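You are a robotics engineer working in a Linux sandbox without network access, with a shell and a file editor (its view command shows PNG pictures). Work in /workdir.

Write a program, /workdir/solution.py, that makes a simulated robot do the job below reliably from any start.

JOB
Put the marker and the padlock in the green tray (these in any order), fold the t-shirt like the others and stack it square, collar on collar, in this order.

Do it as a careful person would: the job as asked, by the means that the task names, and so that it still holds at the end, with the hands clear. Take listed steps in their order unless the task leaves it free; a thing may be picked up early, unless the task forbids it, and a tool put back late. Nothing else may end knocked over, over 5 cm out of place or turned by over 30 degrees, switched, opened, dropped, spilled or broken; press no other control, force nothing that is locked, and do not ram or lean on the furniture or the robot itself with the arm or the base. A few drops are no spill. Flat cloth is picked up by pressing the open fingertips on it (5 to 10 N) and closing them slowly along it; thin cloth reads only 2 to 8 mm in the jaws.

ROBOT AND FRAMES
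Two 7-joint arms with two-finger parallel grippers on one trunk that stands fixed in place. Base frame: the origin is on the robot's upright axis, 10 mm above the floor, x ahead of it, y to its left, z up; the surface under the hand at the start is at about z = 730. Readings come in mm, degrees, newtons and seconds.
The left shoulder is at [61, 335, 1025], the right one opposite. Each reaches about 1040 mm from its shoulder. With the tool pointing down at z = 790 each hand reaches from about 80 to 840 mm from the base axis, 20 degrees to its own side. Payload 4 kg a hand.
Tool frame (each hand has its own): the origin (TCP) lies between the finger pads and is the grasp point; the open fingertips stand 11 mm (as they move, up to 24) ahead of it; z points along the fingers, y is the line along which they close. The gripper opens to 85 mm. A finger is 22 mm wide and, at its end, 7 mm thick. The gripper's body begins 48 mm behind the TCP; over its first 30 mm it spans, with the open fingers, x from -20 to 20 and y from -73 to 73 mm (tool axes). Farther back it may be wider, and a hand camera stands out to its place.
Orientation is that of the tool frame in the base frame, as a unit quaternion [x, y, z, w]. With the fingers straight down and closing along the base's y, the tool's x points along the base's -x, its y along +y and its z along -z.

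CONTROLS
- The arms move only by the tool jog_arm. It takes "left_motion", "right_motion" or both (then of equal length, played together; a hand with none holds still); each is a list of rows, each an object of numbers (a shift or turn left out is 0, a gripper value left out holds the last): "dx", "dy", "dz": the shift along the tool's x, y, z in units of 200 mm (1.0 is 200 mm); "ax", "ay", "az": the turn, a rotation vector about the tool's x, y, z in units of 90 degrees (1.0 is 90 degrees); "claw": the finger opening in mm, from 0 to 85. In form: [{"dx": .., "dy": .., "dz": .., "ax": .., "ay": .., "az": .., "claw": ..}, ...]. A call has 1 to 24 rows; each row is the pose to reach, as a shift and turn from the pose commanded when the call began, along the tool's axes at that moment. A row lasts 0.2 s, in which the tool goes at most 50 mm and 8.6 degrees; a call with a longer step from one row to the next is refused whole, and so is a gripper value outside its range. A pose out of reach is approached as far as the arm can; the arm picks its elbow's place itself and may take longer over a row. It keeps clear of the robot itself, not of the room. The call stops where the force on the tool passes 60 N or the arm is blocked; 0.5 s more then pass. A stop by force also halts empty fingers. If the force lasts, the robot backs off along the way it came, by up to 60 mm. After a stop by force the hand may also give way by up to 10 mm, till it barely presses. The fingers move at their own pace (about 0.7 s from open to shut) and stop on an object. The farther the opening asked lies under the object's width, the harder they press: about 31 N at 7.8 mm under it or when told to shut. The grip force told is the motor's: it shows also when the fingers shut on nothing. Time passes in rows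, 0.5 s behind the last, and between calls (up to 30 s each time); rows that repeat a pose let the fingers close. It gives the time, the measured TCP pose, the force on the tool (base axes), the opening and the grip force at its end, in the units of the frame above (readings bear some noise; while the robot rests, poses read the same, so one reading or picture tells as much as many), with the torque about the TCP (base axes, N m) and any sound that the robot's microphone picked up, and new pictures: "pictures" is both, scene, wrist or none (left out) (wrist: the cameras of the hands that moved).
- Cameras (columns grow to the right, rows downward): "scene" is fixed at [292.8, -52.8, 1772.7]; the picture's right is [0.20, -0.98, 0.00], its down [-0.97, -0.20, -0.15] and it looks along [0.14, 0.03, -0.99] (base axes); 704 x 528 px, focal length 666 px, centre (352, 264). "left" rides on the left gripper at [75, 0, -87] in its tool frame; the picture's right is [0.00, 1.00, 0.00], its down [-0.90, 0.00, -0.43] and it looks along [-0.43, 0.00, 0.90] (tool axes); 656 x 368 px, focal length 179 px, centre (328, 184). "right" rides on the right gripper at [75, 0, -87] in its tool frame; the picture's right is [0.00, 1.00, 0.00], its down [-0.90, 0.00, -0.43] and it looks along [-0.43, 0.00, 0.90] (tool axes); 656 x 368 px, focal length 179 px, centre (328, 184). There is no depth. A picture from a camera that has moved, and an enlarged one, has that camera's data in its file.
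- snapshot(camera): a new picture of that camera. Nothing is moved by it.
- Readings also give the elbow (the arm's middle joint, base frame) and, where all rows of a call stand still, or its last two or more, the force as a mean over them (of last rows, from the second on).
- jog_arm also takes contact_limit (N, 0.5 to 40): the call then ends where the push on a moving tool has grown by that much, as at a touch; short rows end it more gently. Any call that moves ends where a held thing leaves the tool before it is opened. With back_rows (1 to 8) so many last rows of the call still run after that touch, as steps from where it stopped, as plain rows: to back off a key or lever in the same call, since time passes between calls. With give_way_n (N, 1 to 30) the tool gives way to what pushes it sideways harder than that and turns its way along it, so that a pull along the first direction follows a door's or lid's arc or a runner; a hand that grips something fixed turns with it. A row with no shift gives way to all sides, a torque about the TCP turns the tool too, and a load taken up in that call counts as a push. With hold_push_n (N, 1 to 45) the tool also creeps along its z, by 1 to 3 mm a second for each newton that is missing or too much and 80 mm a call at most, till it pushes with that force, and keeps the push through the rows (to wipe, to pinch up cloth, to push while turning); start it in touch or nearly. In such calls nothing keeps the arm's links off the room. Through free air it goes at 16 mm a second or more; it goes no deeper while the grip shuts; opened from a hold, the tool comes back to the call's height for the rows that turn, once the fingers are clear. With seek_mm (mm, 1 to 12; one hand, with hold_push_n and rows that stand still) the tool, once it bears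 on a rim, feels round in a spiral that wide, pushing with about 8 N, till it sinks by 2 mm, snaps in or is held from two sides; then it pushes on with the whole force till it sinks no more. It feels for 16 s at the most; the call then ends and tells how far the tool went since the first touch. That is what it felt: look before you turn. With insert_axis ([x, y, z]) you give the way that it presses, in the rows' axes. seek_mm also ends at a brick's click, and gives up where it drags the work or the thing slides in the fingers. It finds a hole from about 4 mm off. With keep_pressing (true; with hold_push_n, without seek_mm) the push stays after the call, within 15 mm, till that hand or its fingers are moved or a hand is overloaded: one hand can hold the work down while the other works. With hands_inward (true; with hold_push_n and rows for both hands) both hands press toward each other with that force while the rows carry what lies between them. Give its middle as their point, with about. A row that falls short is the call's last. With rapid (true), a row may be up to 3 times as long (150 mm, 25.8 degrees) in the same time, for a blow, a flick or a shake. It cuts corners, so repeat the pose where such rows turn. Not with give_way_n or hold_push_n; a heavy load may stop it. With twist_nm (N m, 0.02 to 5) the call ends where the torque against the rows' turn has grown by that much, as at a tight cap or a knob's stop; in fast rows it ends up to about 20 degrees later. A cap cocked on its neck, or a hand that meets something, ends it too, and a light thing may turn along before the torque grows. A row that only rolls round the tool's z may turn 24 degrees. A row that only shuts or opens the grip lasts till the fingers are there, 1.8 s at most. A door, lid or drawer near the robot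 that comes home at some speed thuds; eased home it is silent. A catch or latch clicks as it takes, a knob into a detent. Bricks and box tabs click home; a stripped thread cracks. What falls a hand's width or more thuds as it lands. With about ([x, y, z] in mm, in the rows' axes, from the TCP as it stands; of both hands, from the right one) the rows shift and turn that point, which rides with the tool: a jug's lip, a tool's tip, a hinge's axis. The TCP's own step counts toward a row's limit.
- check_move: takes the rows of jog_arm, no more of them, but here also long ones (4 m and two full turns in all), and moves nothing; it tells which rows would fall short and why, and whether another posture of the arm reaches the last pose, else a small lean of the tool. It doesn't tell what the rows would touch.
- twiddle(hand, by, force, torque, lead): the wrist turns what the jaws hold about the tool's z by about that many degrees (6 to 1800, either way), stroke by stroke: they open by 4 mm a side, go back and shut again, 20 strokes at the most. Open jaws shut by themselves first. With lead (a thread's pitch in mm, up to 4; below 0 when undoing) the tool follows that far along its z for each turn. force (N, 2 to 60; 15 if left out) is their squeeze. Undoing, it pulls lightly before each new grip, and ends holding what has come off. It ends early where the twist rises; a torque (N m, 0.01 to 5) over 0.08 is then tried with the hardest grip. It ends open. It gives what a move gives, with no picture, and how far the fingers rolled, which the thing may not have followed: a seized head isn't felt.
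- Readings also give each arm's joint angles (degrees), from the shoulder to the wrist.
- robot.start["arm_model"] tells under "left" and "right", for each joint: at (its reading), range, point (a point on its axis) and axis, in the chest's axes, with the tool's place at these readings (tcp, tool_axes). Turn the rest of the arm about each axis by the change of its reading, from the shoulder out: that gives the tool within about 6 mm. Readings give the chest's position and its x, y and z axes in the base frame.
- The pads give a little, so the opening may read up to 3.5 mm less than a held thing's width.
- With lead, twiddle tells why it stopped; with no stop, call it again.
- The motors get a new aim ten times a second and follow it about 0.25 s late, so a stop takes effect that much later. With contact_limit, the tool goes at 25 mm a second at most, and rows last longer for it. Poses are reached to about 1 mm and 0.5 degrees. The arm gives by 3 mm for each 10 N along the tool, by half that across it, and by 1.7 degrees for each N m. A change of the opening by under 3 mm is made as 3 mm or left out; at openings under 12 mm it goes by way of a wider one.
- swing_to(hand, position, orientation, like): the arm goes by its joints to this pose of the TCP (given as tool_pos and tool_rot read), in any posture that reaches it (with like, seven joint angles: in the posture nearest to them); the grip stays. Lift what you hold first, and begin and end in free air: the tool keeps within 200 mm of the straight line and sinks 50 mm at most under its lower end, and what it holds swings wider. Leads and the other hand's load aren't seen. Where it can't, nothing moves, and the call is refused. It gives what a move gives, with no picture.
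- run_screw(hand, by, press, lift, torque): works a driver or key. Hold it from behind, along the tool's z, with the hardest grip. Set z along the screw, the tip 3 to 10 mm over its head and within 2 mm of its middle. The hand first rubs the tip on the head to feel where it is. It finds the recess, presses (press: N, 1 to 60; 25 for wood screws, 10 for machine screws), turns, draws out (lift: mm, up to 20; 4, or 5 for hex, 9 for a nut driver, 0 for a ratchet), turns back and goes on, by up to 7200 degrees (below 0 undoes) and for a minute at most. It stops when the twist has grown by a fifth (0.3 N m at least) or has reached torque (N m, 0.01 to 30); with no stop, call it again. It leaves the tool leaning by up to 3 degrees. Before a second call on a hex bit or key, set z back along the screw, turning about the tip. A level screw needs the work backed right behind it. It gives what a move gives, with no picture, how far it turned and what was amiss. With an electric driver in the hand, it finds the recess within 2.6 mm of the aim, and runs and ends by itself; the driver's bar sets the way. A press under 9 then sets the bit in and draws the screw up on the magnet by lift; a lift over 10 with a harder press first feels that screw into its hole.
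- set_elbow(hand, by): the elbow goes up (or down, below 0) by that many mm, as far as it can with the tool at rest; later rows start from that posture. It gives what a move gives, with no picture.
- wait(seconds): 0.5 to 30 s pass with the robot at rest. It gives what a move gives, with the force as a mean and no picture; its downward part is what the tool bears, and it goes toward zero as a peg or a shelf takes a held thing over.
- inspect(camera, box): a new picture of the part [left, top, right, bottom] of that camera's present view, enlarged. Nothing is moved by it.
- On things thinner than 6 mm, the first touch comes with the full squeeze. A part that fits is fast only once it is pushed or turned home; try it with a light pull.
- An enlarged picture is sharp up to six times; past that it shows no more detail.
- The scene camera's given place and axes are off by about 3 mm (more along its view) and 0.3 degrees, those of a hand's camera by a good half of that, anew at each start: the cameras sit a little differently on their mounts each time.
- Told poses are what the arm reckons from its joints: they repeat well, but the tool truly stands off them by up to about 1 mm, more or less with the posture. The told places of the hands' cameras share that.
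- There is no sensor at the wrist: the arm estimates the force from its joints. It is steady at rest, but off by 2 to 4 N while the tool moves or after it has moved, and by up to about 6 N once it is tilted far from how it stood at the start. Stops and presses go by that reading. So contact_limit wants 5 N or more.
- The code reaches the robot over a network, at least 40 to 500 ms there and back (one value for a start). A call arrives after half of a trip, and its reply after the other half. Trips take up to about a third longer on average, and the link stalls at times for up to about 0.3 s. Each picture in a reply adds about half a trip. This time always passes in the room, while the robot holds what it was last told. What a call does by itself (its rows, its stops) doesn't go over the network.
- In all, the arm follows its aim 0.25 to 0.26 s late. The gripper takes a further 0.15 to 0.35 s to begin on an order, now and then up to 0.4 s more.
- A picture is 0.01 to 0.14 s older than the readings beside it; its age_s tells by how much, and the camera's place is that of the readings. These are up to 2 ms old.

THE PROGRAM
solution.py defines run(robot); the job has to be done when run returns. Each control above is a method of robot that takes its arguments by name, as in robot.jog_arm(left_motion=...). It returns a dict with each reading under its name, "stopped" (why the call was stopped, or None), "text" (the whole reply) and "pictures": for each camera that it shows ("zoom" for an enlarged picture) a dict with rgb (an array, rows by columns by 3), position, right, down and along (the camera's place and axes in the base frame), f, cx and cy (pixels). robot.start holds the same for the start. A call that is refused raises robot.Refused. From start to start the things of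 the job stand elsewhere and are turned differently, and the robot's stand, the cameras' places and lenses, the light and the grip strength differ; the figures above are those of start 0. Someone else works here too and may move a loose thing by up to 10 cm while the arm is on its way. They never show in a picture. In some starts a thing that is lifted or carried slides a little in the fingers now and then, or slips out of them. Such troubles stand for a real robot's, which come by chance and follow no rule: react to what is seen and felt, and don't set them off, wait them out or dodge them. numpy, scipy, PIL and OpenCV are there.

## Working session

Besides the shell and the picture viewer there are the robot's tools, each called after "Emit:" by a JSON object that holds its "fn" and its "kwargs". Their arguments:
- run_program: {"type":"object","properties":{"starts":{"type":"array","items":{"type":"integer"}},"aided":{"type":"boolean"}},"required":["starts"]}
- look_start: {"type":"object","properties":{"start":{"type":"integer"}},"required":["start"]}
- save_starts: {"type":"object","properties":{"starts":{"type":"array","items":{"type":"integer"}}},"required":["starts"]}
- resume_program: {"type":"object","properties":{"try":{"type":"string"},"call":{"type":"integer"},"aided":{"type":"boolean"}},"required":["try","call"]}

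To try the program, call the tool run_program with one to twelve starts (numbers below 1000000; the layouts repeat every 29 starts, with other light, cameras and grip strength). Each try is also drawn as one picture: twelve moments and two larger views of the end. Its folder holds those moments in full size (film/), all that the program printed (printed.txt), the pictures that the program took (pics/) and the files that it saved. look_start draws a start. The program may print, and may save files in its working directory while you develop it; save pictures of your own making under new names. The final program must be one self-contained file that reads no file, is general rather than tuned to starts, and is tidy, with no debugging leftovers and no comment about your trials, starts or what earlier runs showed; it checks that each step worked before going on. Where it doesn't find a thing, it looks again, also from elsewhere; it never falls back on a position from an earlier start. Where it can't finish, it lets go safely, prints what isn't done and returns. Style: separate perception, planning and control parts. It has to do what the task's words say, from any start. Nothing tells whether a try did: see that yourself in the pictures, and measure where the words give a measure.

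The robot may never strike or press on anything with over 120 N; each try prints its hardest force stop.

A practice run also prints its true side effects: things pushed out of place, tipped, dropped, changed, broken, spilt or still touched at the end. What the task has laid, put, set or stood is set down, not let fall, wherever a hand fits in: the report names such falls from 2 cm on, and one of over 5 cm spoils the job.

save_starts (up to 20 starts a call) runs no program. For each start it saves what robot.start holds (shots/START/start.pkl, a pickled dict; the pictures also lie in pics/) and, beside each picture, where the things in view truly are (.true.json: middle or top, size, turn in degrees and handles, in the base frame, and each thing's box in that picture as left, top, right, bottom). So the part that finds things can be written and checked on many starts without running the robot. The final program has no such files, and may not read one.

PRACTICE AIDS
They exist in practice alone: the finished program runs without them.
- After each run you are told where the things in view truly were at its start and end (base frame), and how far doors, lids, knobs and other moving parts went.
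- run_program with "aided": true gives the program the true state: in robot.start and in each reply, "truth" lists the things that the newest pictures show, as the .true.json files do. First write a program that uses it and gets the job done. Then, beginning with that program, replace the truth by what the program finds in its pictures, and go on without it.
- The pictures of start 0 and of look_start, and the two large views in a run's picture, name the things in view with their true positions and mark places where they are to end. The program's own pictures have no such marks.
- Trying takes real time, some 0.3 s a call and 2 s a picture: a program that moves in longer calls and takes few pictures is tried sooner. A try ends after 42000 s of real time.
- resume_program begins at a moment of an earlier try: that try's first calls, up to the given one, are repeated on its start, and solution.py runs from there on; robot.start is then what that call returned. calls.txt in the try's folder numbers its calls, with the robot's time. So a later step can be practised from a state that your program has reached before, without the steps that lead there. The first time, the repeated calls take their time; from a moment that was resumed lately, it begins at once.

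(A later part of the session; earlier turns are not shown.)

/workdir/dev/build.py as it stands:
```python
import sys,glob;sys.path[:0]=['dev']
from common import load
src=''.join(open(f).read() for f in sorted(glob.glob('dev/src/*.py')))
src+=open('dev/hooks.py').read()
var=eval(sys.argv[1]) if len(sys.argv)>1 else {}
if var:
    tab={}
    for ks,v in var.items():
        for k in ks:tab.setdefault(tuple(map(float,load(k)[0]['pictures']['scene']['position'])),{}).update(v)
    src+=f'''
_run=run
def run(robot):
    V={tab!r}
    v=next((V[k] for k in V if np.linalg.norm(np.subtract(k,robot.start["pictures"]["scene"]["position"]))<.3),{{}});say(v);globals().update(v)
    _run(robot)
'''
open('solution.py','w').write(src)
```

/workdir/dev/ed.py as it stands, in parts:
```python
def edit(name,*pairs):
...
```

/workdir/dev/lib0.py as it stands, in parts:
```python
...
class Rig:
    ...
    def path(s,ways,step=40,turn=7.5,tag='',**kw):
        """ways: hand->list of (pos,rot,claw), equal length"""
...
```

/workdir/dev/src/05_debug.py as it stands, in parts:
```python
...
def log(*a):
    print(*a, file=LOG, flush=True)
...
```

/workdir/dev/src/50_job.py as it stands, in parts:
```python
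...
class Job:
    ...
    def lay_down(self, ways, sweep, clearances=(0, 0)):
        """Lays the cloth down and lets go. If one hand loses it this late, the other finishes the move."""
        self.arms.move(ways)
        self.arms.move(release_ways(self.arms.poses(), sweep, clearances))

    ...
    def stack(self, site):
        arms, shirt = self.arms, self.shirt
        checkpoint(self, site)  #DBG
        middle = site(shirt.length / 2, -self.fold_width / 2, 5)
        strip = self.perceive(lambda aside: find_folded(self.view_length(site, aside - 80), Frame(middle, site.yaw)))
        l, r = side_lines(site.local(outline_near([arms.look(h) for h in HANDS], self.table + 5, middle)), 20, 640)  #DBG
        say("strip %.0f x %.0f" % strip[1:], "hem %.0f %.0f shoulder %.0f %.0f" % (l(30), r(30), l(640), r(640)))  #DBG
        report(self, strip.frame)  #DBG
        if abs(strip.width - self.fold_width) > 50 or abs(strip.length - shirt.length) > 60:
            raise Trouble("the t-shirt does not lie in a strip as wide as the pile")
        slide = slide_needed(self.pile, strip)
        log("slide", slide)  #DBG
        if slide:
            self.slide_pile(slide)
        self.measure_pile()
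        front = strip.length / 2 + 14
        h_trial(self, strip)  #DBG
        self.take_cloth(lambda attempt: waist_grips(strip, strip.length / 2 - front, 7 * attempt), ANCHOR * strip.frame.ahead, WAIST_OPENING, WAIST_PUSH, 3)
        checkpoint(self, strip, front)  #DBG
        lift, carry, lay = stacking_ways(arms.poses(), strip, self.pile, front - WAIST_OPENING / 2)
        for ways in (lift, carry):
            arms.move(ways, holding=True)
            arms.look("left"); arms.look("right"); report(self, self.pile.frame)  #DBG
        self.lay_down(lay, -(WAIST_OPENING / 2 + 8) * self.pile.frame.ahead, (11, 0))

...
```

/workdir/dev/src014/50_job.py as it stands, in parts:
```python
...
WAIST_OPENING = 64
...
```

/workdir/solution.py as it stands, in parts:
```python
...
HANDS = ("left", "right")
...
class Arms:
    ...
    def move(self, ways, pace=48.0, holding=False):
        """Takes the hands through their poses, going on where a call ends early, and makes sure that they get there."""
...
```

View /workdir/out/m.png

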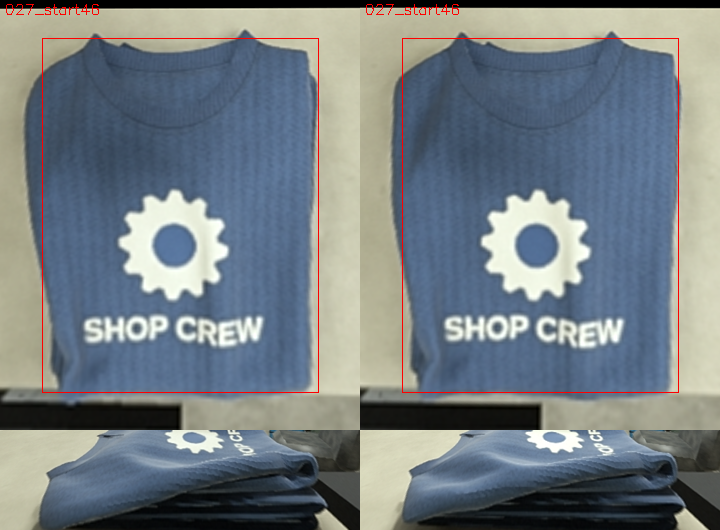

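```bash
cd /workdir && python - <<'E'
import sys;sys.path.insert(0,'dev')
from ed import edit
edit('50_job.py',
('        self.lay_down(lay, -(WAIST_OPENING / 2 + 8) * self.pile.frame.ahead, (11, 0))',
'''        arms.move({h: lay[h][:16] for h in HANDS})  #DBG
        pickle.dump(([dict(p, rgb=np.asarray(p["rgb"])) for p in map(arms.look, HANDS)], self.pile.frame.origin, self.pile.frame.yaw, self.pile[1:]), open("mid.pkl", "wb"))  #DBG
        lay = {h: lay[h][16:] for h in HANDS}  #DBG
        self.lay_down(lay, -(WAIST_OPENING / 2 + 8) * self.pile.frame.ahead, (17, 0))'''))
E
python dev/build.py && python -c "import ast;ast.parse(open('solution.py').read())"
```

```text
(no output)
```

Emit:
{"fn": "run_program", "kwargs": {"starts": [39,82,68,104,111,89,90,112,110,114,99,91], "aided": true}}

```text
start 39: the program crashed; ended at 99 s after 49 calls; force stops 0; side effects: none; picture: runs/028_start39/film.png
truly, at the start (base frame, mm): marker middle [359.0, 257.0, 747.0], turned 29.0 degrees; finds top [536.0, 299.0, 741.0], turned -89.0 degrees; padlock middle [346.0, 422.0, 745.0], turned -177.0 degrees; blue t-shirt middle [680.0, -88.0, 739.0], its own corners (two of the hem, then the upper outer ends) [[319.0, -345.0, 739.0], [308.0, 152.0, 739.0], [854.0, 278.0, 739.0], [871.0, -446.0, 739.0]], the middle of its top edge [993.0, -81.0, 739.0], 100% lying open; green tray middle [536.0, 299.0, 752.0], turned -89.0 degrees
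truly, at the end (base frame, mm): marker middle [554.0, 285.0, 751.0], turned -89.0 degrees; finds top [536.0, 299.0, 741.0], turned -89.0 degrees; padlock middle [522.0, 340.0, 749.0], turned 180.0 degrees; blue t-shirt middle [680.0, -88.0, 739.0], its own corners (two of the hem, then the upper outer ends) [[319.0, -345.0, 739.0], [308.0, 152.0, 739.0], [854.0, 278.0, 739.0], [871.0, -446.0, 739.0]], the middle of its top edge [993.0, -81.0, 739.0], 100% lying open; folded blue t-shirt middle [488.0, -527.0, 767.0], turned -87.0 degrees; folded blue t-shirt middle [505.0, -521.0, 746.0], turned -90.0 degrees; green tray middle [536.0, 299.0, 752.0], turned -89.0 degrees
Trying again: what was held slipped out of the fingers.
Traceback (most recent call last):
  File "solution.py", line 1163, in run
    step()
    ~~~~^^
  File "solution.py", line 1127, in fold_and_stack
    self.persist(self.fold_left_side)
    ~~~~~~~~~~~~^^^^^^^^^^^^^^^^^^^^^
  File "solution.py", line 1035, in persist
    return step()
  File "solution.py", line 1046, in fold_left_side
    checkpoint(self)  #DBG
    ~~~~~~~~~~^^^^^^
  File "solution.py", line 73, in checkpoint
    print(NC[0], sys._getframe(1).f_code.co_name, "dict(" + ",".join(f"{k}={enc(v)}" for k, v in job.__dict__.items() if k not in ("arms", "extra")) + ",extra=[" + ",".join(map(enc, extra)) + "])", file=f)
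                                                            ~~~~~~~~^^^^^^^^^^^^^^^^^^^^^^^^^^^^^^^^^^^^^^^^^^^^^^^^^^^^^^^^^^^^^^^^^^^^^^^^^^^^^^^^
  File "solution.py", line 73, in <genexpr>
    print(NC[0], sys._getframe(1).f_code.co_name, "dict(" + ",".join(f"{k}={enc(v)}" for k, v in job.__dict__.items() if k not in ("arms", "extra")) + ",extra=[" + ",".join(map(enc, extra)) + "])", file=f)
                                                                            ~~~^^^
  File "solution.py", line 71, in enc
    return repr(float(x))
                ~~~~~^^^
TypeError: float() argument must be a string or a real number, not 'list'

start 82: the program crashed; ended at 79 s after 41 calls; force stops 0; side effects: none; picture: runs/028_start82/film.png
truly, at the start (base frame, mm): marker middle [443.0, 327.0, 740.0], turned -138.0 degrees; finds top [562.0, 257.0, 734.0], turned -95.0 degrees; padlock middle [343.0, 341.0, 738.0], turned -38.0 degrees; blue t-shirt middle [661.0, -144.0, 732.0], its own corners (two of the hem, then the upper outer ends) [[273.0, -358.0, 732.0], [318.0, 137.0, 732.0], [876.0, 200.0, 732.0], [810.0, -521.0, 732.0]], the middle of its top edge [973.0, -172.0, 732.0], 100% lying open; green tray middle [562.0, 257.0, 745.0], turned -95.0 degrees
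truly, at the end (base frame, mm): marker middle [540.0, 273.0, 744.0], turned -96.0 degrees; finds top [562.0, 257.0, 734.0], turned -95.0 degrees; padlock middle [575.0, 220.0, 742.0], turned -5.0 degrees; blue t-shirt middle [661.0, -144.0, 732.0], its own corners (two of the hem, then the upper outer ends) [[273.0, -358.0, 732.0], [318.0, 137.0, 732.0], [876.0, 200.0, 732.0], [810.0, -521.0, 732.0]], the middle of its top edge [973.0, -172.0, 732.0], 100% lying open; folded blue t-shirt middle [421.0, -558.0, 760.0], turned -94.0 degrees; folded blue t-shirt middle [438.0, -554.0, 739.0], turned -97.0 degrees; green tray middle [562.0, 257.0, 745.0], turned -95.0 degrees
Traceback (most recent call last):
  File "solution.py", line 1163, in run
    step()
    ~~~~^^
  File "solution.py", line 1127, in fold_and_stack
    self.persist(self.fold_left_side)
    ~~~~~~~~~~~~^^^^^^^^^^^^^^^^^^^^^
  File "solution.py", line 1035, in persist
    return step()
  File "solution.py", line 1046, in fold_left_side
    checkpoint(self)  #DBG
    ~~~~~~~~~~^^^^^^
  File "solution.py", line 73, in checkpoint
    print(NC[0], sys._getframe(1).f_code.co_name, "dict(" + ",".join(f"{k}={enc(v)}" for k, v in job.__dict__.items() if k not in ("arms", "extra")) + ",extra=[" + ",".join(map(enc, extra)) + "])", file=f)
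                                                            ~~~~~~~~^^^^^^^^^^^^^^^^^^^^^^^^^^^^^^^^^^^^^^^^^^^^^^^^^^^^^^^^^^^^^^^^^^^^^^^^^^^^^^^^
  File "solution.py", line 73, in <genexpr>
    print(NC[0], sys._getframe(1).f_code.co_name, "dict(" + ",".join(f"{k}={enc(v)}" for k, v in job.__dict__.items() if k not in ("arms", "extra")) + ",extra=[" + ",".join(map(enc, extra)) + "])", file=f)
                                                                            ~~~^^^
  File "solution.py", line 71, in enc
    return repr(float(x))
                ~~~~~^^^
TypeError: float() argument must be a string or a real number, not 'list'

start 68: the program crashed; ended at 85 s after 41 calls; force stops 0; side effects: none; picture: runs/028_start68/film.png
truly, at the start (base frame, mm): marker middle [359.0, 257.0, 752.0], turned 29.0 degrees; finds top [536.0, 299.0, 747.0], turned -89.0 degrees; padlock middle [346.0, 422.0, 751.0], turned -177.0 degrees; blue t-shirt middle [680.0, -88.0, 745.0], its own corners (two of the hem, then the upper outer ends) [[319.0, -345.0, 745.0], [308.0, 152.0, 745.0], [854.0, 278.0, 744.0], [871.0, -446.0, 744.0]], the middle of its top edge [993.0, -81.0, 745.0], 100% lying open; green tray middle [536.0, 299.0, 758.0], turned -89.0 degrees
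truly, at the end (base frame, mm): marker middle [512.0, 287.0, 756.0], turned -89.0 degrees; finds top [536.0, 299.0, 747.0], turned -89.0 degrees; padlock middle [551.0, 342.0, 755.0], turned -179.0 degrees; blue t-shirt middle [680.0, -88.0, 745.0], its own corners (two of the hem, then the upper outer ends) [[319.0, -345.0, 745.0], [308.0, 152.0, 745.0], [854.0, 278.0, 744.0], [871.0, -446.0, 744.0]], the middle of its top edge [993.0, -81.0, 745.0], 100% lying open; folded blue t-shirt middle [488.0, -527.0, 772.0], turned -87.0 degrees; folded blue t-shirt middle [505.0, -521.0, 752.0], turned -90.0 degrees; green tray middle [536.0, 299.0, 758.0], turned -89.0 degrees
Traceback (most recent call last):
  File "solution.py", line 1163, in run
    step()
    ~~~~^^
  File "solution.py", line 1127, in fold_and_stack
    self.persist(self.fold_left_side)
    ~~~~~~~~~~~~^^^^^^^^^^^^^^^^^^^^^
  File "solution.py", line 1035, in persist
    return step()
  File "solution.py", line 1046, in fold_left_side
    checkpoint(self)  #DBG
    ~~~~~~~~~~^^^^^^
  File "solution.py", line 73, in checkpoint
    print(NC[0], sys._getframe(1).f_code.co_name, "dict(" + ",".join(f"{k}={enc(v)}" for k, v in job.__dict__.items() if k not in ("arms", "extra")) + ",extra=[" + ",".join(map(enc, extra)) + "])", file=f)
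                                                            ~~~~~~~~^^^^^^^^^^^^^^^^^^^^^^^^^^^^^^^^^^^^^^^^^^^^^^^^^^^^^^^^^^^^^^^^^^^^^^^^^^^^^^^^
  File "solution.py", line 73, in <genexpr>
    print(NC[0], sys._getframe(1).f_code.co_name, "dict(" + ",".join(f"{k}={enc(v)}" for k, v in job.__dict__.items() if k not in ("arms", "extra")) + ",extra=[" + ",".join(map(enc, extra)) + "])", file=f)
                                                                            ~~~^^^
  File "solution.py", line 71, in enc
    return repr(float(x))
                ~~~~~^^^
TypeError: float() argument must be a string or a real number, not 'list'

start 104: the program crashed; ended at 95 s after 41 calls; force stops 0; side effects: none; picture: runs/028_start104/film.png
truly, at the start (base frame, mm): marker middle [328.0, 239.0, 743.0], turned 13.0 degrees; finds top [493.0, 263.0, 737.0], turned -91.0 degrees; padlock middle [359.0, 375.0, 741.0], turned -24.0 degrees; blue t-shirt middle [625.0, -128.0, 736.0], its own corners (two of the hem, then the upper outer ends) [[255.0, -374.0, 735.0], [260.0, 124.0, 735.0], [810.0, 232.0, 735.0], [803.0, -492.0, 735.0]], the middle of its top edge [938.0, -131.0, 735.0], 100% lying open; green tray middle [493.0, 263.0, 748.0], turned -91.0 degrees
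truly, at the end (base frame, mm): marker middle [469.0, 254.0, 747.0], turned -90.0 degrees; finds top [493.0, 263.0, 737.0], turned -91.0 degrees; padlock middle [508.0, 307.0, 745.0], turned 0.0 degrees; blue t-shirt middle [625.0, -128.0, 736.0], its own corners (two of the hem, then the upper outer ends) [[255.0, -374.0, 735.0], [260.0, 124.0, 735.0], [810.0, 232.0, 735.0], [803.0, -492.0, 735.0]], the middle of its top edge [938.0, -131.0, 735.0], 100% lying open; folded blue t-shirt middle [413.0, -572.0, 763.0], turned -90.0 degrees; folded blue t-shirt middle [431.0, -567.0, 742.0], turned -92.0 degrees; green tray middle [493.0, 263.0, 748.0], turned -91.0 degrees
Traceback (most recent call last):
  File "solution.py", line 1163, in run
    step()
    ~~~~^^
  File "solution.py", line 1127, in fold_and_stack
    self.persist(self.fold_left_side)
    ~~~~~~~~~~~~^^^^^^^^^^^^^^^^^^^^^
  File "solution.py", line 1035, in persist
    return step()
  File "solution.py", line 1046, in fold_left_side
    checkpoint(self)  #DBG
    ~~~~~~~~~~^^^^^^
  File "solution.py", line 73, in checkpoint
    print(NC[0], sys._getframe(1).f_code.co_name, "dict(" + ",".join(f"{k}={enc(v)}" for k, v in job.__dict__.items() if k not in ("arms", "extra")) + ",extra=[" + ",".join(map(enc, extra)) + "])", file=f)
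                                                            ~~~~~~~~^^^^^^^^^^^^^^^^^^^^^^^^^^^^^^^^^^^^^^^^^^^^^^^^^^^^^^^^^^^^^^^^^^^^^^^^^^^^^^^^
  File "solution.py", line 73, in <genexpr>
    print(NC[0], sys._getframe(1).f_code.co_name, "dict(" + ",".join(f"{k}={enc(v)}" for k, v in job.__dict__.items() if k not in ("arms", "extra")) + ",extra=[" + ",".join(map(enc, extra)) + "])", file=f)
                                                                            ~~~^^^
  File "solution.py", line 71, in enc
    return repr(float(x))
                ~~~~~^^^
TypeError: float() argument must be a string or a real number, not 'list'

start 111: the program crashed; ended at 88 s after 41 calls; force stops 0; side effects: none; picture: runs/028_start111/film.png
truly, at the start (base frame, mm): marker middle [443.0, 327.0, 750.0], turned -138.0 degrees; finds top [562.0, 257.0, 745.0], turned -95.0 degrees; padlock middle [343.0, 341.0, 749.0], turned -38.0 degrees; blue t-shirt middle [661.0, -143.0, 743.0], its own corners (two of the hem, then the upper outer ends) [[273.0, -358.0, 743.0], [318.0, 138.0, 743.0], [875.0, 201.0, 742.0], [810.0, -520.0, 742.0]], the middle of its top edge [973.0, -172.0, 743.0], 100% lying open; green tray middle [562.0, 257.0, 756.0], turned -95.0 degrees
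truly, at the end (base frame, mm): marker middle [544.0, 275.0, 754.0], turned -95.0 degrees; finds top [563.0, 257.0, 745.0], turned -95.0 degrees; padlock middle [578.0, 216.0, 753.0], turned -5.0 degrees; blue t-shirt middle [661.0, -143.0, 743.0], its own corners (two of the hem, then the upper outer ends) [[273.0, -358.0, 743.0], [318.0, 138.0, 743.0], [875.0, 201.0, 742.0], [810.0, -520.0, 742.0]], the middle of its top edge [973.0, -172.0, 743.0], 100% lying open; folded blue t-shirt middle [421.0, -557.0, 770.0], turned -94.0 degrees; folded blue t-shirt middle [439.0, -554.0, 750.0], turned -97.0 degrees; green tray middle [563.0, 257.0, 756.0], turned -95.0 degrees
Traceback (most recent call last):
  File "solution.py", line 1163, in run
    step()
    ~~~~^^
  File "solution.py", line 1127, in fold_and_stack
    self.persist(self.fold_left_side)
    ~~~~~~~~~~~~^^^^^^^^^^^^^^^^^^^^^
  File "solution.py", line 1035, in persist
    return step()
  File "solution.py", line 1046, in fold_left_side
    checkpoint(self)  #DBG
    ~~~~~~~~~~^^^^^^
  File "solution.py", line 73, in checkpoint
    print(NC[0], sys._getframe(1).f_code.co_name, "dict(" + ",".join(f"{k}={enc(v)}" for k, v in job.__dict__.items() if k not in ("arms", "extra")) + ",extra=[" + ",".join(map(enc, extra)) + "])", file=f)
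                                                            ~~~~~~~~^^^^^^^^^^^^^^^^^^^^^^^^^^^^^^^^^^^^^^^^^^^^^^^^^^^^^^^^^^^^^^^^^^^^^^^^^^^^^^^^
  File "solution.py", line 73, in <genexpr>
    print(NC[0], sys._getframe(1).f_code.co_name, "dict(" + ",".join(f"{k}={enc(v)}" for k, v in job.__dict__.items() if k not in ("arms", "extra")) + ",extra=[" + ",".join(map(enc, extra)) + "])", file=f)
                                                                            ~~~^^^
  File "solution.py", line 71, in enc
    return repr(float(x))
                ~~~~~^^^
TypeError: float() argument must be a string or a real number, not 'list'

start 89: the program crashed; ended at 85 s after 41 calls; force stops 0; side effects: none; picture: runs/028_start89/film.png
truly, at the start (base frame, mm): marker middle [364.0, -14.0, 746.0], turned 15.0 degrees; finds top [543.0, 91.0, 740.0], turned -84.0 degrees; padlock middle [404.0, 234.0, 744.0], turned 116.0 degrees; blue t-shirt middle [717.0, -283.0, 738.0], its own corners (two of the hem, then the upper outer ends) [[377.0, -568.0, 738.0], [326.0, -73.0, 738.0], [861.0, 96.0, 738.0], [935.0, -625.0, 737.0]], the middle of its top edge [1028.0, -251.0, 738.0], 100% lying open; green tray middle [543.0, 91.0, 751.0], turned -84.0 degrees
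truly, at the end (base frame, mm): marker middle [518.0, 76.0, 750.0], turned -84.0 degrees; finds top [543.0, 91.0, 740.0], turned -84.0 degrees; padlock middle [553.0, 135.0, 748.0], turned 5.0 degrees; blue t-shirt middle [717.0, -283.0, 738.0], its own corners (two of the hem, then the upper outer ends) [[377.0, -568.0, 738.0], [326.0, -73.0, 738.0], [861.0, 96.0, 738.0], [935.0, -625.0, 737.0]], the middle of its top edge [1028.0, -251.0, 738.0], 100% lying open; folded blue t-shirt middle [565.0, -737.0, 765.0], turned -84.0 degrees; folded blue t-shirt middle [582.0, -731.0, 745.0], turned -86.0 degrees; green tray middle [543.0, 91.0, 751.0], turned -84.0 degrees
Traceback (most recent call last):
  File "solution.py", line 1163, in run
    step()
    ~~~~^^
  File "solution.py", line 1127, in fold_and_stack
    self.persist(self.fold_left_side)
    ~~~~~~~~~~~~^^^^^^^^^^^^^^^^^^^^^
  File "solution.py", line 1035, in persist
    return step()
  File "solution.py", line 1046, in fold_left_side
    checkpoint(self)  #DBG
    ~~~~~~~~~~^^^^^^
  File "solution.py", line 73, in checkpoint
    print(NC[0], sys._getframe(1).f_code.co_name, "dict(" + ",".join(f"{k}={enc(v)}" for k, v in job.__dict__.items() if k not in ("arms", "extra")) + ",extra=[" + ",".join(map(enc, extra)) + "])", file=f)
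                                                            ~~~~~~~~^^^^^^^^^^^^^^^^^^^^^^^^^^^^^^^^^^^^^^^^^^^^^^^^^^^^^^^^^^^^^^^^^^^^^^^^^^^^^^^^
  File "solution.py", line 73, in <genexpr>
    print(NC[0], sys._getframe(1).f_code.co_name, "dict(" + ",".join(f"{k}={enc(v)}" for k, v in job.__dict__.items() if k not in ("arms", "extra")) + ",extra=[" + ",".join(map(enc, extra)) + "])", file=f)
                                                                            ~~~^^^
  File "solution.py", line 71, in enc
    return repr(float(x))
                ~~~~~^^^
TypeError: float() argument must be a string or a real number, not 'list'

start 90: the program crashed; ended at 97 s after 41 calls; force stops 0; side effects: none; picture: runs/028_start90/film.png
truly, at the start (base frame, mm): marker middle [382.0, 4.0, 744.0], turned 7.0 degrees; finds top [581.0, 47.0, 739.0], turned -97.0 degrees; padlock middle [512.0, 231.0, 743.0], turned 52.0 degrees; blue t-shirt middle [668.0, -356.0, 737.0], its own corners (two of the hem, then the upper outer ends) [[273.0, -559.0, 736.0], [333.0, -65.0, 736.0], [892.0, -18.0, 736.0], [805.0, -737.0, 736.0]], the middle of its top edge [979.0, -394.0, 736.0], 100% lying open; green tray middle [581.0, 47.0, 750.0], turned -97.0 degrees
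truly, at the end (base frame, mm): marker middle [557.0, 36.0, 748.0], turned -97.0 degrees; finds top [581.0, 47.0, 739.0], turned -97.0 degrees; padlock middle [601.0, 87.0, 747.0], turned -7.0 degrees; blue t-shirt middle [668.0, -356.0, 737.0], its own corners (two of the hem, then the upper outer ends) [[273.0, -559.0, 736.0], [333.0, -65.0, 736.0], [892.0, -18.0, 736.0], [805.0, -737.0, 736.0]], the middle of its top edge [979.0, -394.0, 736.0], 100% lying open; folded blue t-shirt middle [415.0, -763.0, 764.0], turned -96.0 degrees; folded blue t-shirt middle [433.0, -760.0, 744.0], turned -98.0 degrees; green tray middle [581.0, 47.0, 750.0], turned -97.0 degrees
Traceback (most recent call last):
  File "solution.py", line 1163, in run
    step()
    ~~~~^^
  File "solution.py", line 1127, in fold_and_stack
    self.persist(self.fold_left_side)
    ~~~~~~~~~~~~^^^^^^^^^^^^^^^^^^^^^
  File "solution.py", line 1035, in persist
    return step()
  File "solution.py", line 1046, in fold_left_side
    checkpoint(self)  #DBG
    ~~~~~~~~~~^^^^^^
  File "solution.py", line 73, in checkpoint
    print(NC[0], sys._getframe(1).f_code.co_name, "dict(" + ",".join(f"{k}={enc(v)}" for k, v in job.__dict__.items() if k not in ("arms", "extra")) + ",extra=[" + ",".join(map(enc, extra)) + "])", file=f)
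                                                            ~~~~~~~~^^^^^^^^^^^^^^^^^^^^^^^^^^^^^^^^^^^^^^^^^^^^^^^^^^^^^^^^^^^^^^^^^^^^^^^^^^^^^^^^
  File "solution.py", line 73, in <genexpr>
    print(NC[0], sys._getframe(1).f_code.co_name, "dict(" + ",".join(f"{k}={enc(v)}" for k, v in job.__dict__.items() if k not in ("arms", "extra")) + ",extra=[" + ",".join(map(enc, extra)) + "])", file=f)
                                                                            ~~~^^^
  File "solution.py", line 71, in enc
    return repr(float(x))
                ~~~~~^^^
TypeError: float() argument must be a string or a real number, not 'list'

start 112: the program crashed; ended at 86 s after 41 calls; force stops 0; side effects: none; picture: runs/028_start112/film.png
truly, at the start (base frame, mm): marker middle [520.0, 277.0, 752.0], turned 140.0 degrees; finds top [624.0, 110.0, 746.0], turned -95.0 degrees; padlock middle [477.0, 64.0, 750.0], turned -129.0 degrees; blue t-shirt middle [722.0, -291.0, 744.0], its own corners (two of the hem, then the upper outer ends) [[333.0, -504.0, 744.0], [380.0, -9.0, 744.0], [937.0, 52.0, 744.0], [869.0, -669.0, 743.0]], the middle of its top edge [1034.0, -321.0, 744.0], 100% lying open; green tray middle [624.0, 110.0, 757.0], turned -95.0 degrees
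truly, at the end (base frame, mm): marker middle [600.0, 125.0, 756.0], turned 85.0 degrees; finds top [624.0, 110.0, 746.0], turned -95.0 degrees; padlock middle [634.0, 69.0, 754.0], turned 175.0 degrees; blue t-shirt middle [722.0, -291.0, 744.0], its own corners (two of the hem, then the upper outer ends) [[333.0, -504.0, 744.0], [380.0, -9.0, 744.0], [937.0, 52.0, 744.0], [869.0, -669.0, 743.0]], the middle of its top edge [1034.0, -321.0, 744.0], 100% lying open; folded blue t-shirt middle [480.0, -704.0, 771.0], turned -94.0 degrees; folded blue t-shirt middle [498.0, -701.0, 751.0], turned -97.0 degrees; green tray middle [624.0, 110.0, 757.0], turned -95.0 degrees
Traceback (most recent call last):
  File "solution.py", line 1163, in run
    step()
    ~~~~^^
  File "solution.py", line 1127, in fold_and_stack
    self.persist(self.fold_left_side)
    ~~~~~~~~~~~~^^^^^^^^^^^^^^^^^^^^^
  File "solution.py", line 1035, in persist
    return step()
  File "solution.py", line 1046, in fold_left_side
    checkpoint(self)  #DBG
    ~~~~~~~~~~^^^^^^
  File "solution.py", line 73, in checkpoint
    print(NC[0], sys._getframe(1).f_code.co_name, "dict(" + ",".join(f"{k}={enc(v)}" for k, v in job.__dict__.items() if k not in ("arms", "extra")) + ",extra=[" + ",".join(map(enc, extra)) + "])", file=f)
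                                                            ~~~~~~~~^^^^^^^^^^^^^^^^^^^^^^^^^^^^^^^^^^^^^^^^^^^^^^^^^^^^^^^^^^^^^^^^^^^^^^^^^^^^^^^^
  File "solution.py", line 73, in <genexpr>
    print(NC[0], sys._getframe(1).f_code.co_name, "dict(" + ",".join(f"{k}={enc(v)}" for k, v in job.__dict__.items() if k not in ("arms", "extra")) + ",extra=[" + ",".join(map(enc, extra)) + "])", file=f)
                                                                            ~~~^^^
  File "solution.py", line 71, in enc
    return repr(float(x))
                ~~~~~^^^
TypeError: float() argument must be a string or a real number, not 'list'

start 110: the program crashed; ended at 77 s after 41 calls; force stops 0; side effects: none; picture: runs/028_start110/film.png
truly, at the start (base frame, mm): marker middle [306.0, 391.0, 742.0], turned 48.0 degrees; finds top [519.0, 281.0, 736.0], turned -86.0 degrees; padlock middle [400.0, 233.0, 740.0], turned -106.0 degrees; blue t-shirt middle [679.0, -99.0, 734.0], its own corners (two of the hem, then the upper outer ends) [[328.0, -371.0, 734.0], [296.0, 125.0, 734.0], [838.0, 274.0, 734.0], [884.0, -449.0, 734.0]], the middle of its top edge [991.0, -79.0, 734.0], 100% lying open; green tray middle [519.0, 281.0, 747.0], turned -86.0 degrees
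truly, at the end (base frame, mm): marker middle [499.0, 292.0, 746.0], turned 94.0 degrees; finds top [520.0, 281.0, 736.0], turned -86.0 degrees; padlock middle [540.0, 244.0, 744.0], turned -176.0 degrees; blue t-shirt middle [679.0, -99.0, 734.0], its own corners (two of the hem, then the upper outer ends) [[328.0, -371.0, 734.0], [296.0, 125.0, 734.0], [838.0, 274.0, 734.0], [884.0, -449.0, 734.0]], the middle of its top edge [991.0, -79.0, 734.0], 100% lying open; folded blue t-shirt middle [509.0, -543.0, 762.0], turned -84.0 degrees; folded blue t-shirt middle [524.0, -535.0, 741.0], turned -86.0 degrees; green tray middle [520.0, 281.0, 747.0], turned -86.0 degrees
Traceback (most recent call last):
  File "solution.py", line 1163, in run
    step()
    ~~~~^^
  File "solution.py", line 1127, in fold_and_stack
    self.persist(self.fold_left_side)
    ~~~~~~~~~~~~^^^^^^^^^^^^^^^^^^^^^
  File "solution.py", line 1035, in persist
    return step()
  File "solution.py", line 1046, in fold_left_side
    checkpoint(self)  #DBG
    ~~~~~~~~~~^^^^^^
  File "solution.py", line 73, in checkpoint
    print(NC[0], sys._getframe(1).f_code.co_name, "dict(" + ",".join(f"{k}={enc(v)}" for k, v in job.__dict__.items() if k not in ("arms", "extra")) + ",extra=[" + ",".join(map(enc, extra)) + "])", file=f)
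                                                            ~~~~~~~~^^^^^^^^^^^^^^^^^^^^^^^^^^^^^^^^^^^^^^^^^^^^^^^^^^^^^^^^^^^^^^^^^^^^^^^^^^^^^^^^
  File "solution.py", line 73, in <genexpr>
    print(NC[0], sys._getframe(1).f_code.co_name, "dict(" + ",".join(f"{k}={enc(v)}" for k, v in job.__dict__.items() if k not in ("arms", "extra")) + ",extra=[" + ",".join(map(enc, extra)) + "])", file=f)
                                                                            ~~~^^^
  File "solution.py", line 71, in enc
    return repr(float(x))
                ~~~~~^^^
TypeError: float() argument must be a string or a real number, not 'list'

start 114: the program crashed; ended at 87 s after 41 calls; force stops 0; side effects: none; picture: runs/028_start114/film.png
truly, at the start (base frame, mm): marker middle [333.0, 241.0, 753.0], turned -25.0 degrees; finds top [502.0, 266.0, 747.0], turned -93.0 degrees; padlock middle [332.0, 390.0, 751.0], turned 74.0 degrees; blue t-shirt middle [614.0, -132.0, 745.0], its own corners (two of the hem, then the upper outer ends) [[233.0, -359.0, 745.0], [262.0, 138.0, 745.0], [817.0, 219.0, 745.0], [775.0, -504.0, 744.0]], the middle of its top edge [926.0, -150.0, 745.0], 100% lying open; green tray middle [502.0, 266.0, 758.0], turned -93.0 degrees
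truly, at the end (base frame, mm): marker middle [477.0, 253.0, 757.0], turned -94.0 degrees; finds top [502.0, 266.0, 747.0], turned -93.0 degrees; padlock middle [519.0, 308.0, 755.0], turned -3.0 degrees; blue t-shirt middle [614.0, -132.0, 745.0], its own corners (two of the hem, then the upper outer ends) [[233.0, -359.0, 745.0], [262.0, 138.0, 745.0], [817.0, 219.0, 745.0], [775.0, -504.0, 744.0]], the middle of its top edge [926.0, -150.0, 745.0], 100% lying open; folded blue t-shirt middle [387.0, -553.0, 772.0], turned -92.0 degrees; folded blue t-shirt middle [405.0, -549.0, 752.0], turned -95.0 degrees; green tray middle [502.0, 266.0, 758.0], turned -93.0 degrees
Traceback (most recent call last):
  File "solution.py", line 1163, in run
    step()
    ~~~~^^
  File "solution.py", line 1127, in fold_and_stack
    self.persist(self.fold_left_side)
    ~~~~~~~~~~~~^^^^^^^^^^^^^^^^^^^^^
  File "solution.py", line 1035, in persist
    return step()
  File "solution.py", line 1046, in fold_left_side
    checkpoint(self)  #DBG
    ~~~~~~~~~~^^^^^^
  File "solution.py", line 73, in checkpoint
    print(NC[0], sys._getframe(1).f_code.co_name, "dict(" + ",".join(f"{k}={enc(v)}" for k, v in job.__dict__.items() if k not in ("arms", "extra")) + ",extra=[" + ",".join(map(enc, extra)) + "])", file=f)
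                                                            ~~~~~~~~^^^^^^^^^^^^^^^^^^^^^^^^^^^^^^^^^^^^^^^^^^^^^^^^^^^^^^^^^^^^^^^^^^^^^^^^^^^^^^^^
  File "solution.py", line 73, in <genexpr>
    print(NC[0], sys._getframe(1).f_code.co_name, "dict(" + ",".join(f"{k}={enc(v)}" for k, v in job.__dict__.items() if k not in ("arms", "extra")) + ",extra=[" + ",".join(map(enc, extra)) + "])", file=f)
                                                                            ~~~^^^
  File "solution.py", line 71, in enc
    return repr(float(x))
                ~~~~~^^^
TypeError: float() argument must be a string or a real number, not 'list'

start 99: the program crashed; ended at 95 s after 41 calls; force stops 0; side effects: none; picture: runs/028_start99/film.png
truly, at the start (base frame, mm): marker middle [387.0, 86.0, 751.0], turned -10.0 degrees; finds top [530.0, 196.0, 745.0], turned -86.0 degrees; padlock middle [394.0, 204.0, 749.0], turned 47.0 degrees; blue t-shirt middle [692.0, -183.0, 744.0], its own corners (two of the hem, then the upper outer ends) [[342.0, -457.0, 743.0], [308.0, 40.0, 743.0], [849.0, 190.0, 743.0], [898.0, -532.0, 743.0]], the middle of its top edge [1004.0, -162.0, 743.0], 100% lying open; green tray middle [530.0, 196.0, 756.0], turned -86.0 degrees
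truly, at the end (base frame, mm): marker middle [507.0, 183.0, 755.0], turned -86.0 degrees; finds top [530.0, 196.0, 745.0], turned -86.0 degrees; padlock middle [542.0, 243.0, 753.0], turned 4.0 degrees; blue t-shirt middle [692.0, -183.0, 744.0], its own corners (two of the hem, then the upper outer ends) [[342.0, -457.0, 743.0], [308.0, 40.0, 743.0], [849.0, 190.0, 743.0], [898.0, -532.0, 743.0]], the middle of its top edge [1004.0, -162.0, 743.0], 100% lying open; folded blue t-shirt middle [520.0, -630.0, 771.0], turned -85.0 degrees; folded blue t-shirt middle [537.0, -624.0, 750.0], turned -87.0 degrees; green tray middle [530.0, 196.0, 756.0], turned -86.0 degrees
Traceback (most recent call last):
  File "solution.py", line 1163, in run
    step()
    ~~~~^^
  File "solution.py", line 1127, in fold_and_stack
    self.persist(self.fold_left_side)
    ~~~~~~~~~~~~^^^^^^^^^^^^^^^^^^^^^
  File "solution.py", line 1035, in persist
    return step()
  File "solution.py", line 1046, in fold_left_side
    checkpoint(self)  #DBG
    ~~~~~~~~~~^^^^^^
  File "solution.py", line 73, in checkpoint
    print(NC[0], sys._getframe(1).f_code.co_name, "dict(" + ",".join(f"{k}={enc(v)}" for k, v in job.__dict__.items() if k not in ("arms", "extra")) + ",extra=[" + ",".join(map(enc, extra)) + "])", file=f)
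                                                            ~~~~~~~~^^^^^^^^^^^^^^^^^^^^^^^^^^^^^^^^^^^^^^^^^^^^^^^^^^^^^^^^^^^^^^^^^^^^^^^^^^^^^^^^
  File "solution.py", line 73, in <genexpr>
    print(NC[0], sys._getframe(1).f_code.co_name, "dict(" + ",".join(f"{k}={enc(v)}" for k, v in job.__dict__.items() if k not in ("arms", "extra")) + ",extra=[" + ",".join(map(enc, extra)) + "])", file=f)
                                                                            ~~~^^^
  File "solution.py", line 71, in enc
    return repr(float(x))
                ~~~~~^^^
TypeError: float() argument must be a string or a real number, not 'list'

start 91: the program crashed; ended at 90 s after 41 calls; force stops 0; side effects: none; picture: runs/028_start91/film.png
truly, at the start (base frame, mm): marker middle [391.0, 90.0, 744.0], turned 2.0 degrees; finds top [548.0, 136.0, 738.0], turned -92.0 degrees; padlock middle [430.0, 198.0, 742.0], turned 48.0 degrees; blue t-shirt middle [667.0, -259.0, 736.0], its own corners (two of the hem, then the upper outer ends) [[290.0, -493.0, 736.0], [310.0, 4.0, 736.0], [864.0, 95.0, 736.0], [834.0, -629.0, 735.0]], the middle of its top edge [980.0, -273.0, 736.0], 100% lying open; green tray middle [548.0, 136.0, 749.0], turned -92.0 degrees
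truly, at the end (base frame, mm): marker middle [525.0, 123.0, 748.0], turned -92.0 degrees; finds top [548.0, 136.0, 738.0], turned -92.0 degrees; padlock middle [567.0, 180.0, 746.0], turned -2.0 degrees; blue t-shirt middle [667.0, -259.0, 736.0], its own corners (two of the hem, then the upper outer ends) [[290.0, -493.0, 736.0], [310.0, 4.0, 736.0], [864.0, 95.0, 736.0], [834.0, -629.0, 735.0]], the middle of its top edge [980.0, -273.0, 736.0], 100% lying open; folded blue t-shirt middle [444.0, -691.0, 763.0], turned -93.0 degrees; folded blue t-shirt middle [461.0, -689.0, 743.0], turned -95.0 degrees; green tray middle [548.0, 136.0, 749.0], turned -92.0 degrees
Traceback (most recent call last):
  File "solution.py", line 1163, in run
    step()
    ~~~~^^
  File "solution.py", line 1127, in fold_and_stack
    self.persist(self.fold_left_side)
    ~~~~~~~~~~~~^^^^^^^^^^^^^^^^^^^^^
  File "solution.py", line 1035, in persist
    return step()
  File "solution.py", line 1046, in fold_left_side
    checkpoint(self)  #DBG
    ~~~~~~~~~~^^^^^^
  File "solution.py", line 73, in checkpoint
    print(NC[0], sys._getframe(1).f_code.co_name, "dict(" + ",".join(f"{k}={enc(v)}" for k, v in job.__dict__.items() if k not in ("arms", "extra")) + ",extra=[" + ",".join(map(enc, extra)) + "])", file=f)
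                                                            ~~~~~~~~^^^^^^^^^^^^^^^^^^^^^^^^^^^^^^^^^^^^^^^^^^^^^^^^^^^^^^^^^^^^^^^^^^^^^^^^^^^^^^^^
  File "solution.py", line 73, in <genexpr>
    print(NC[0], sys._getframe(1).f_code.co_name, "dict(" + ",".join(f"{k}={enc(v)}" for k, v in job.__dict__.items() if k not in ("arms", "extra")) + ",extra=[" + ",".join(map(enc, extra)) + "])", file=f)
                                                                            ~~~^^^
  File "solution.py", line 71, in enc
    return repr(float(x))
                ~~~~~^^^
TypeError: float() argument must be a string or a real number, not 'list'
```

```bash
cd /workdir && sed -i 's/if k not in ("arms", "extra")/if k not in ("arms", "extra", "felt_heights")/' dev/src/05_debug.py && cat >> dev/hooks.py <<'E'
_run0 = run
def run(robot):
    try: _run0(robot)
    except Exception as e:
        import traceback; log(traceback.format_exc()); print("CRASH", repr(e)[:150])
E
python dev/build.py
```

```text
(no output)
```

Emit:
{"fn": "run_program", "kwargs": {"starts": [39,68], "aided": true}}

```text
start 39: the program ran to its end; ended at 251 s after 125 calls; force stops 0; side effects: none; picture: runs/029_start39/film.png
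truly, at the start (base frame, mm): marker middle [359.0, 257.0, 747.0], turned 29.0 degrees; finds top [536.0, 299.0, 741.0], turned -89.0 degrees; padlock middle [346.0, 422.0, 745.0], turned -177.0 degrees; blue t-shirt middle [680.0, -88.0, 739.0], its own corners (two of the hem, then the upper outer ends) [[319.0, -345.0, 739.0], [308.0, 152.0, 739.0], [854.0, 278.0, 739.0], [871.0, -446.0, 739.0]], the middle of its top edge [993.0, -81.0, 739.0], 100% lying open; green tray middle [536.0, 299.0, 752.0], turned -89.0 degrees
truly, at the end (base frame, mm): marker middle [569.0, 286.0, 751.0], turned -90.0 degrees; finds top [544.0, 300.0, 741.0], turned -89.0 degrees; padlock middle [530.0, 341.0, 749.0], turned 180.0 degrees; blue t-shirt middle [480.0, -530.0, 790.0], its own corners (two of the hem, then the upper outer ends) [[619.0, -488.0, 780.0], [625.0, -568.0, 795.0], [547.0, -473.0, 795.0], [553.0, -536.0, 782.0]], the middle of its top edge [654.0, -526.0, 778.0], 26% lying open; folded blue t-shirt middle [489.0, -528.0, 767.0], turned -87.0 degrees; folded blue t-shirt middle [505.0, -527.0, 746.0], turned -89.0 degrees; green tray middle [544.0, 300.0, 752.0], turned -89.0 degrees
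Trying again: what was held slipped out of the fingers.
nudge [7. 0. 0.]
pinch [5.2, 4.4] [13. 13.]
want 136 crease 137 135
pinch [3.6, 3.2] [15. 15.]
flap edge 45.4
strip 698 x 266 hem -4 -279 shoulder -10 -266
pinch [8.4, 8.0] [14. 12.]
stacked [ 3. -1.  8.] -0.5 358 270
over [ 3. 80.] [  7. 129.] ends 11 7

start 68: the program ran to its end; ended at 225 s after 109 calls; force stops 0; side effects: none; picture: runs/029_start68/film.png
truly, at the start (base frame, mm): marker middle [359.0, 257.0, 752.0], turned 29.0 degrees; finds top [536.0, 299.0, 747.0], turned -89.0 degrees; padlock middle [346.0, 422.0, 751.0], turned -177.0 degrees; blue t-shirt middle [680.0, -88.0, 745.0], its own corners (two of the hem, then the upper outer ends) [[319.0, -345.0, 745.0], [308.0, 152.0, 745.0], [854.0, 278.0, 744.0], [871.0, -446.0, 744.0]], the middle of its top edge [993.0, -81.0, 745.0], 100% lying open; green tray middle [536.0, 299.0, 758.0], turned -89.0 degrees
truly, at the end (base frame, mm): marker middle [512.0, 286.0, 756.0], turned -89.0 degrees; finds top [536.0, 299.0, 747.0], turned -89.0 degrees; padlock middle [551.0, 345.0, 755.0], turned -180.0 degrees; blue t-shirt middle [481.0, -535.0, 796.0], its own corners (two of the hem, then the upper outer ends) [[621.0, -507.0, 786.0], [640.0, -589.0, 788.0], [553.0, -482.0, 810.0], [563.0, -556.0, 787.0]], the middle of its top edge [655.0, -533.0, 784.0], 26% lying open; folded blue t-shirt middle [489.0, -532.0, 772.0], turned -89.0 degrees; folded blue t-shirt middle [505.0, -537.0, 752.0], turned -91.0 degrees; green tray middle [536.0, 299.0, 758.0], turned -89.0 degrees
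pinch [4.3, 3.6] [15. 16.]
want 137 crease 143 132
pinch [2.8, 2.8] [17. 18.]
flap edge 36.5
strip 695 x 262 hem -7 -272 shoulder -14 -272
pinch [8.4, 8.0] [15. 11.]
stacked [ 5. -1.  8.] -0.6 360 271
over [ 3. 87.] [  8. 134.] ends 8 10
```

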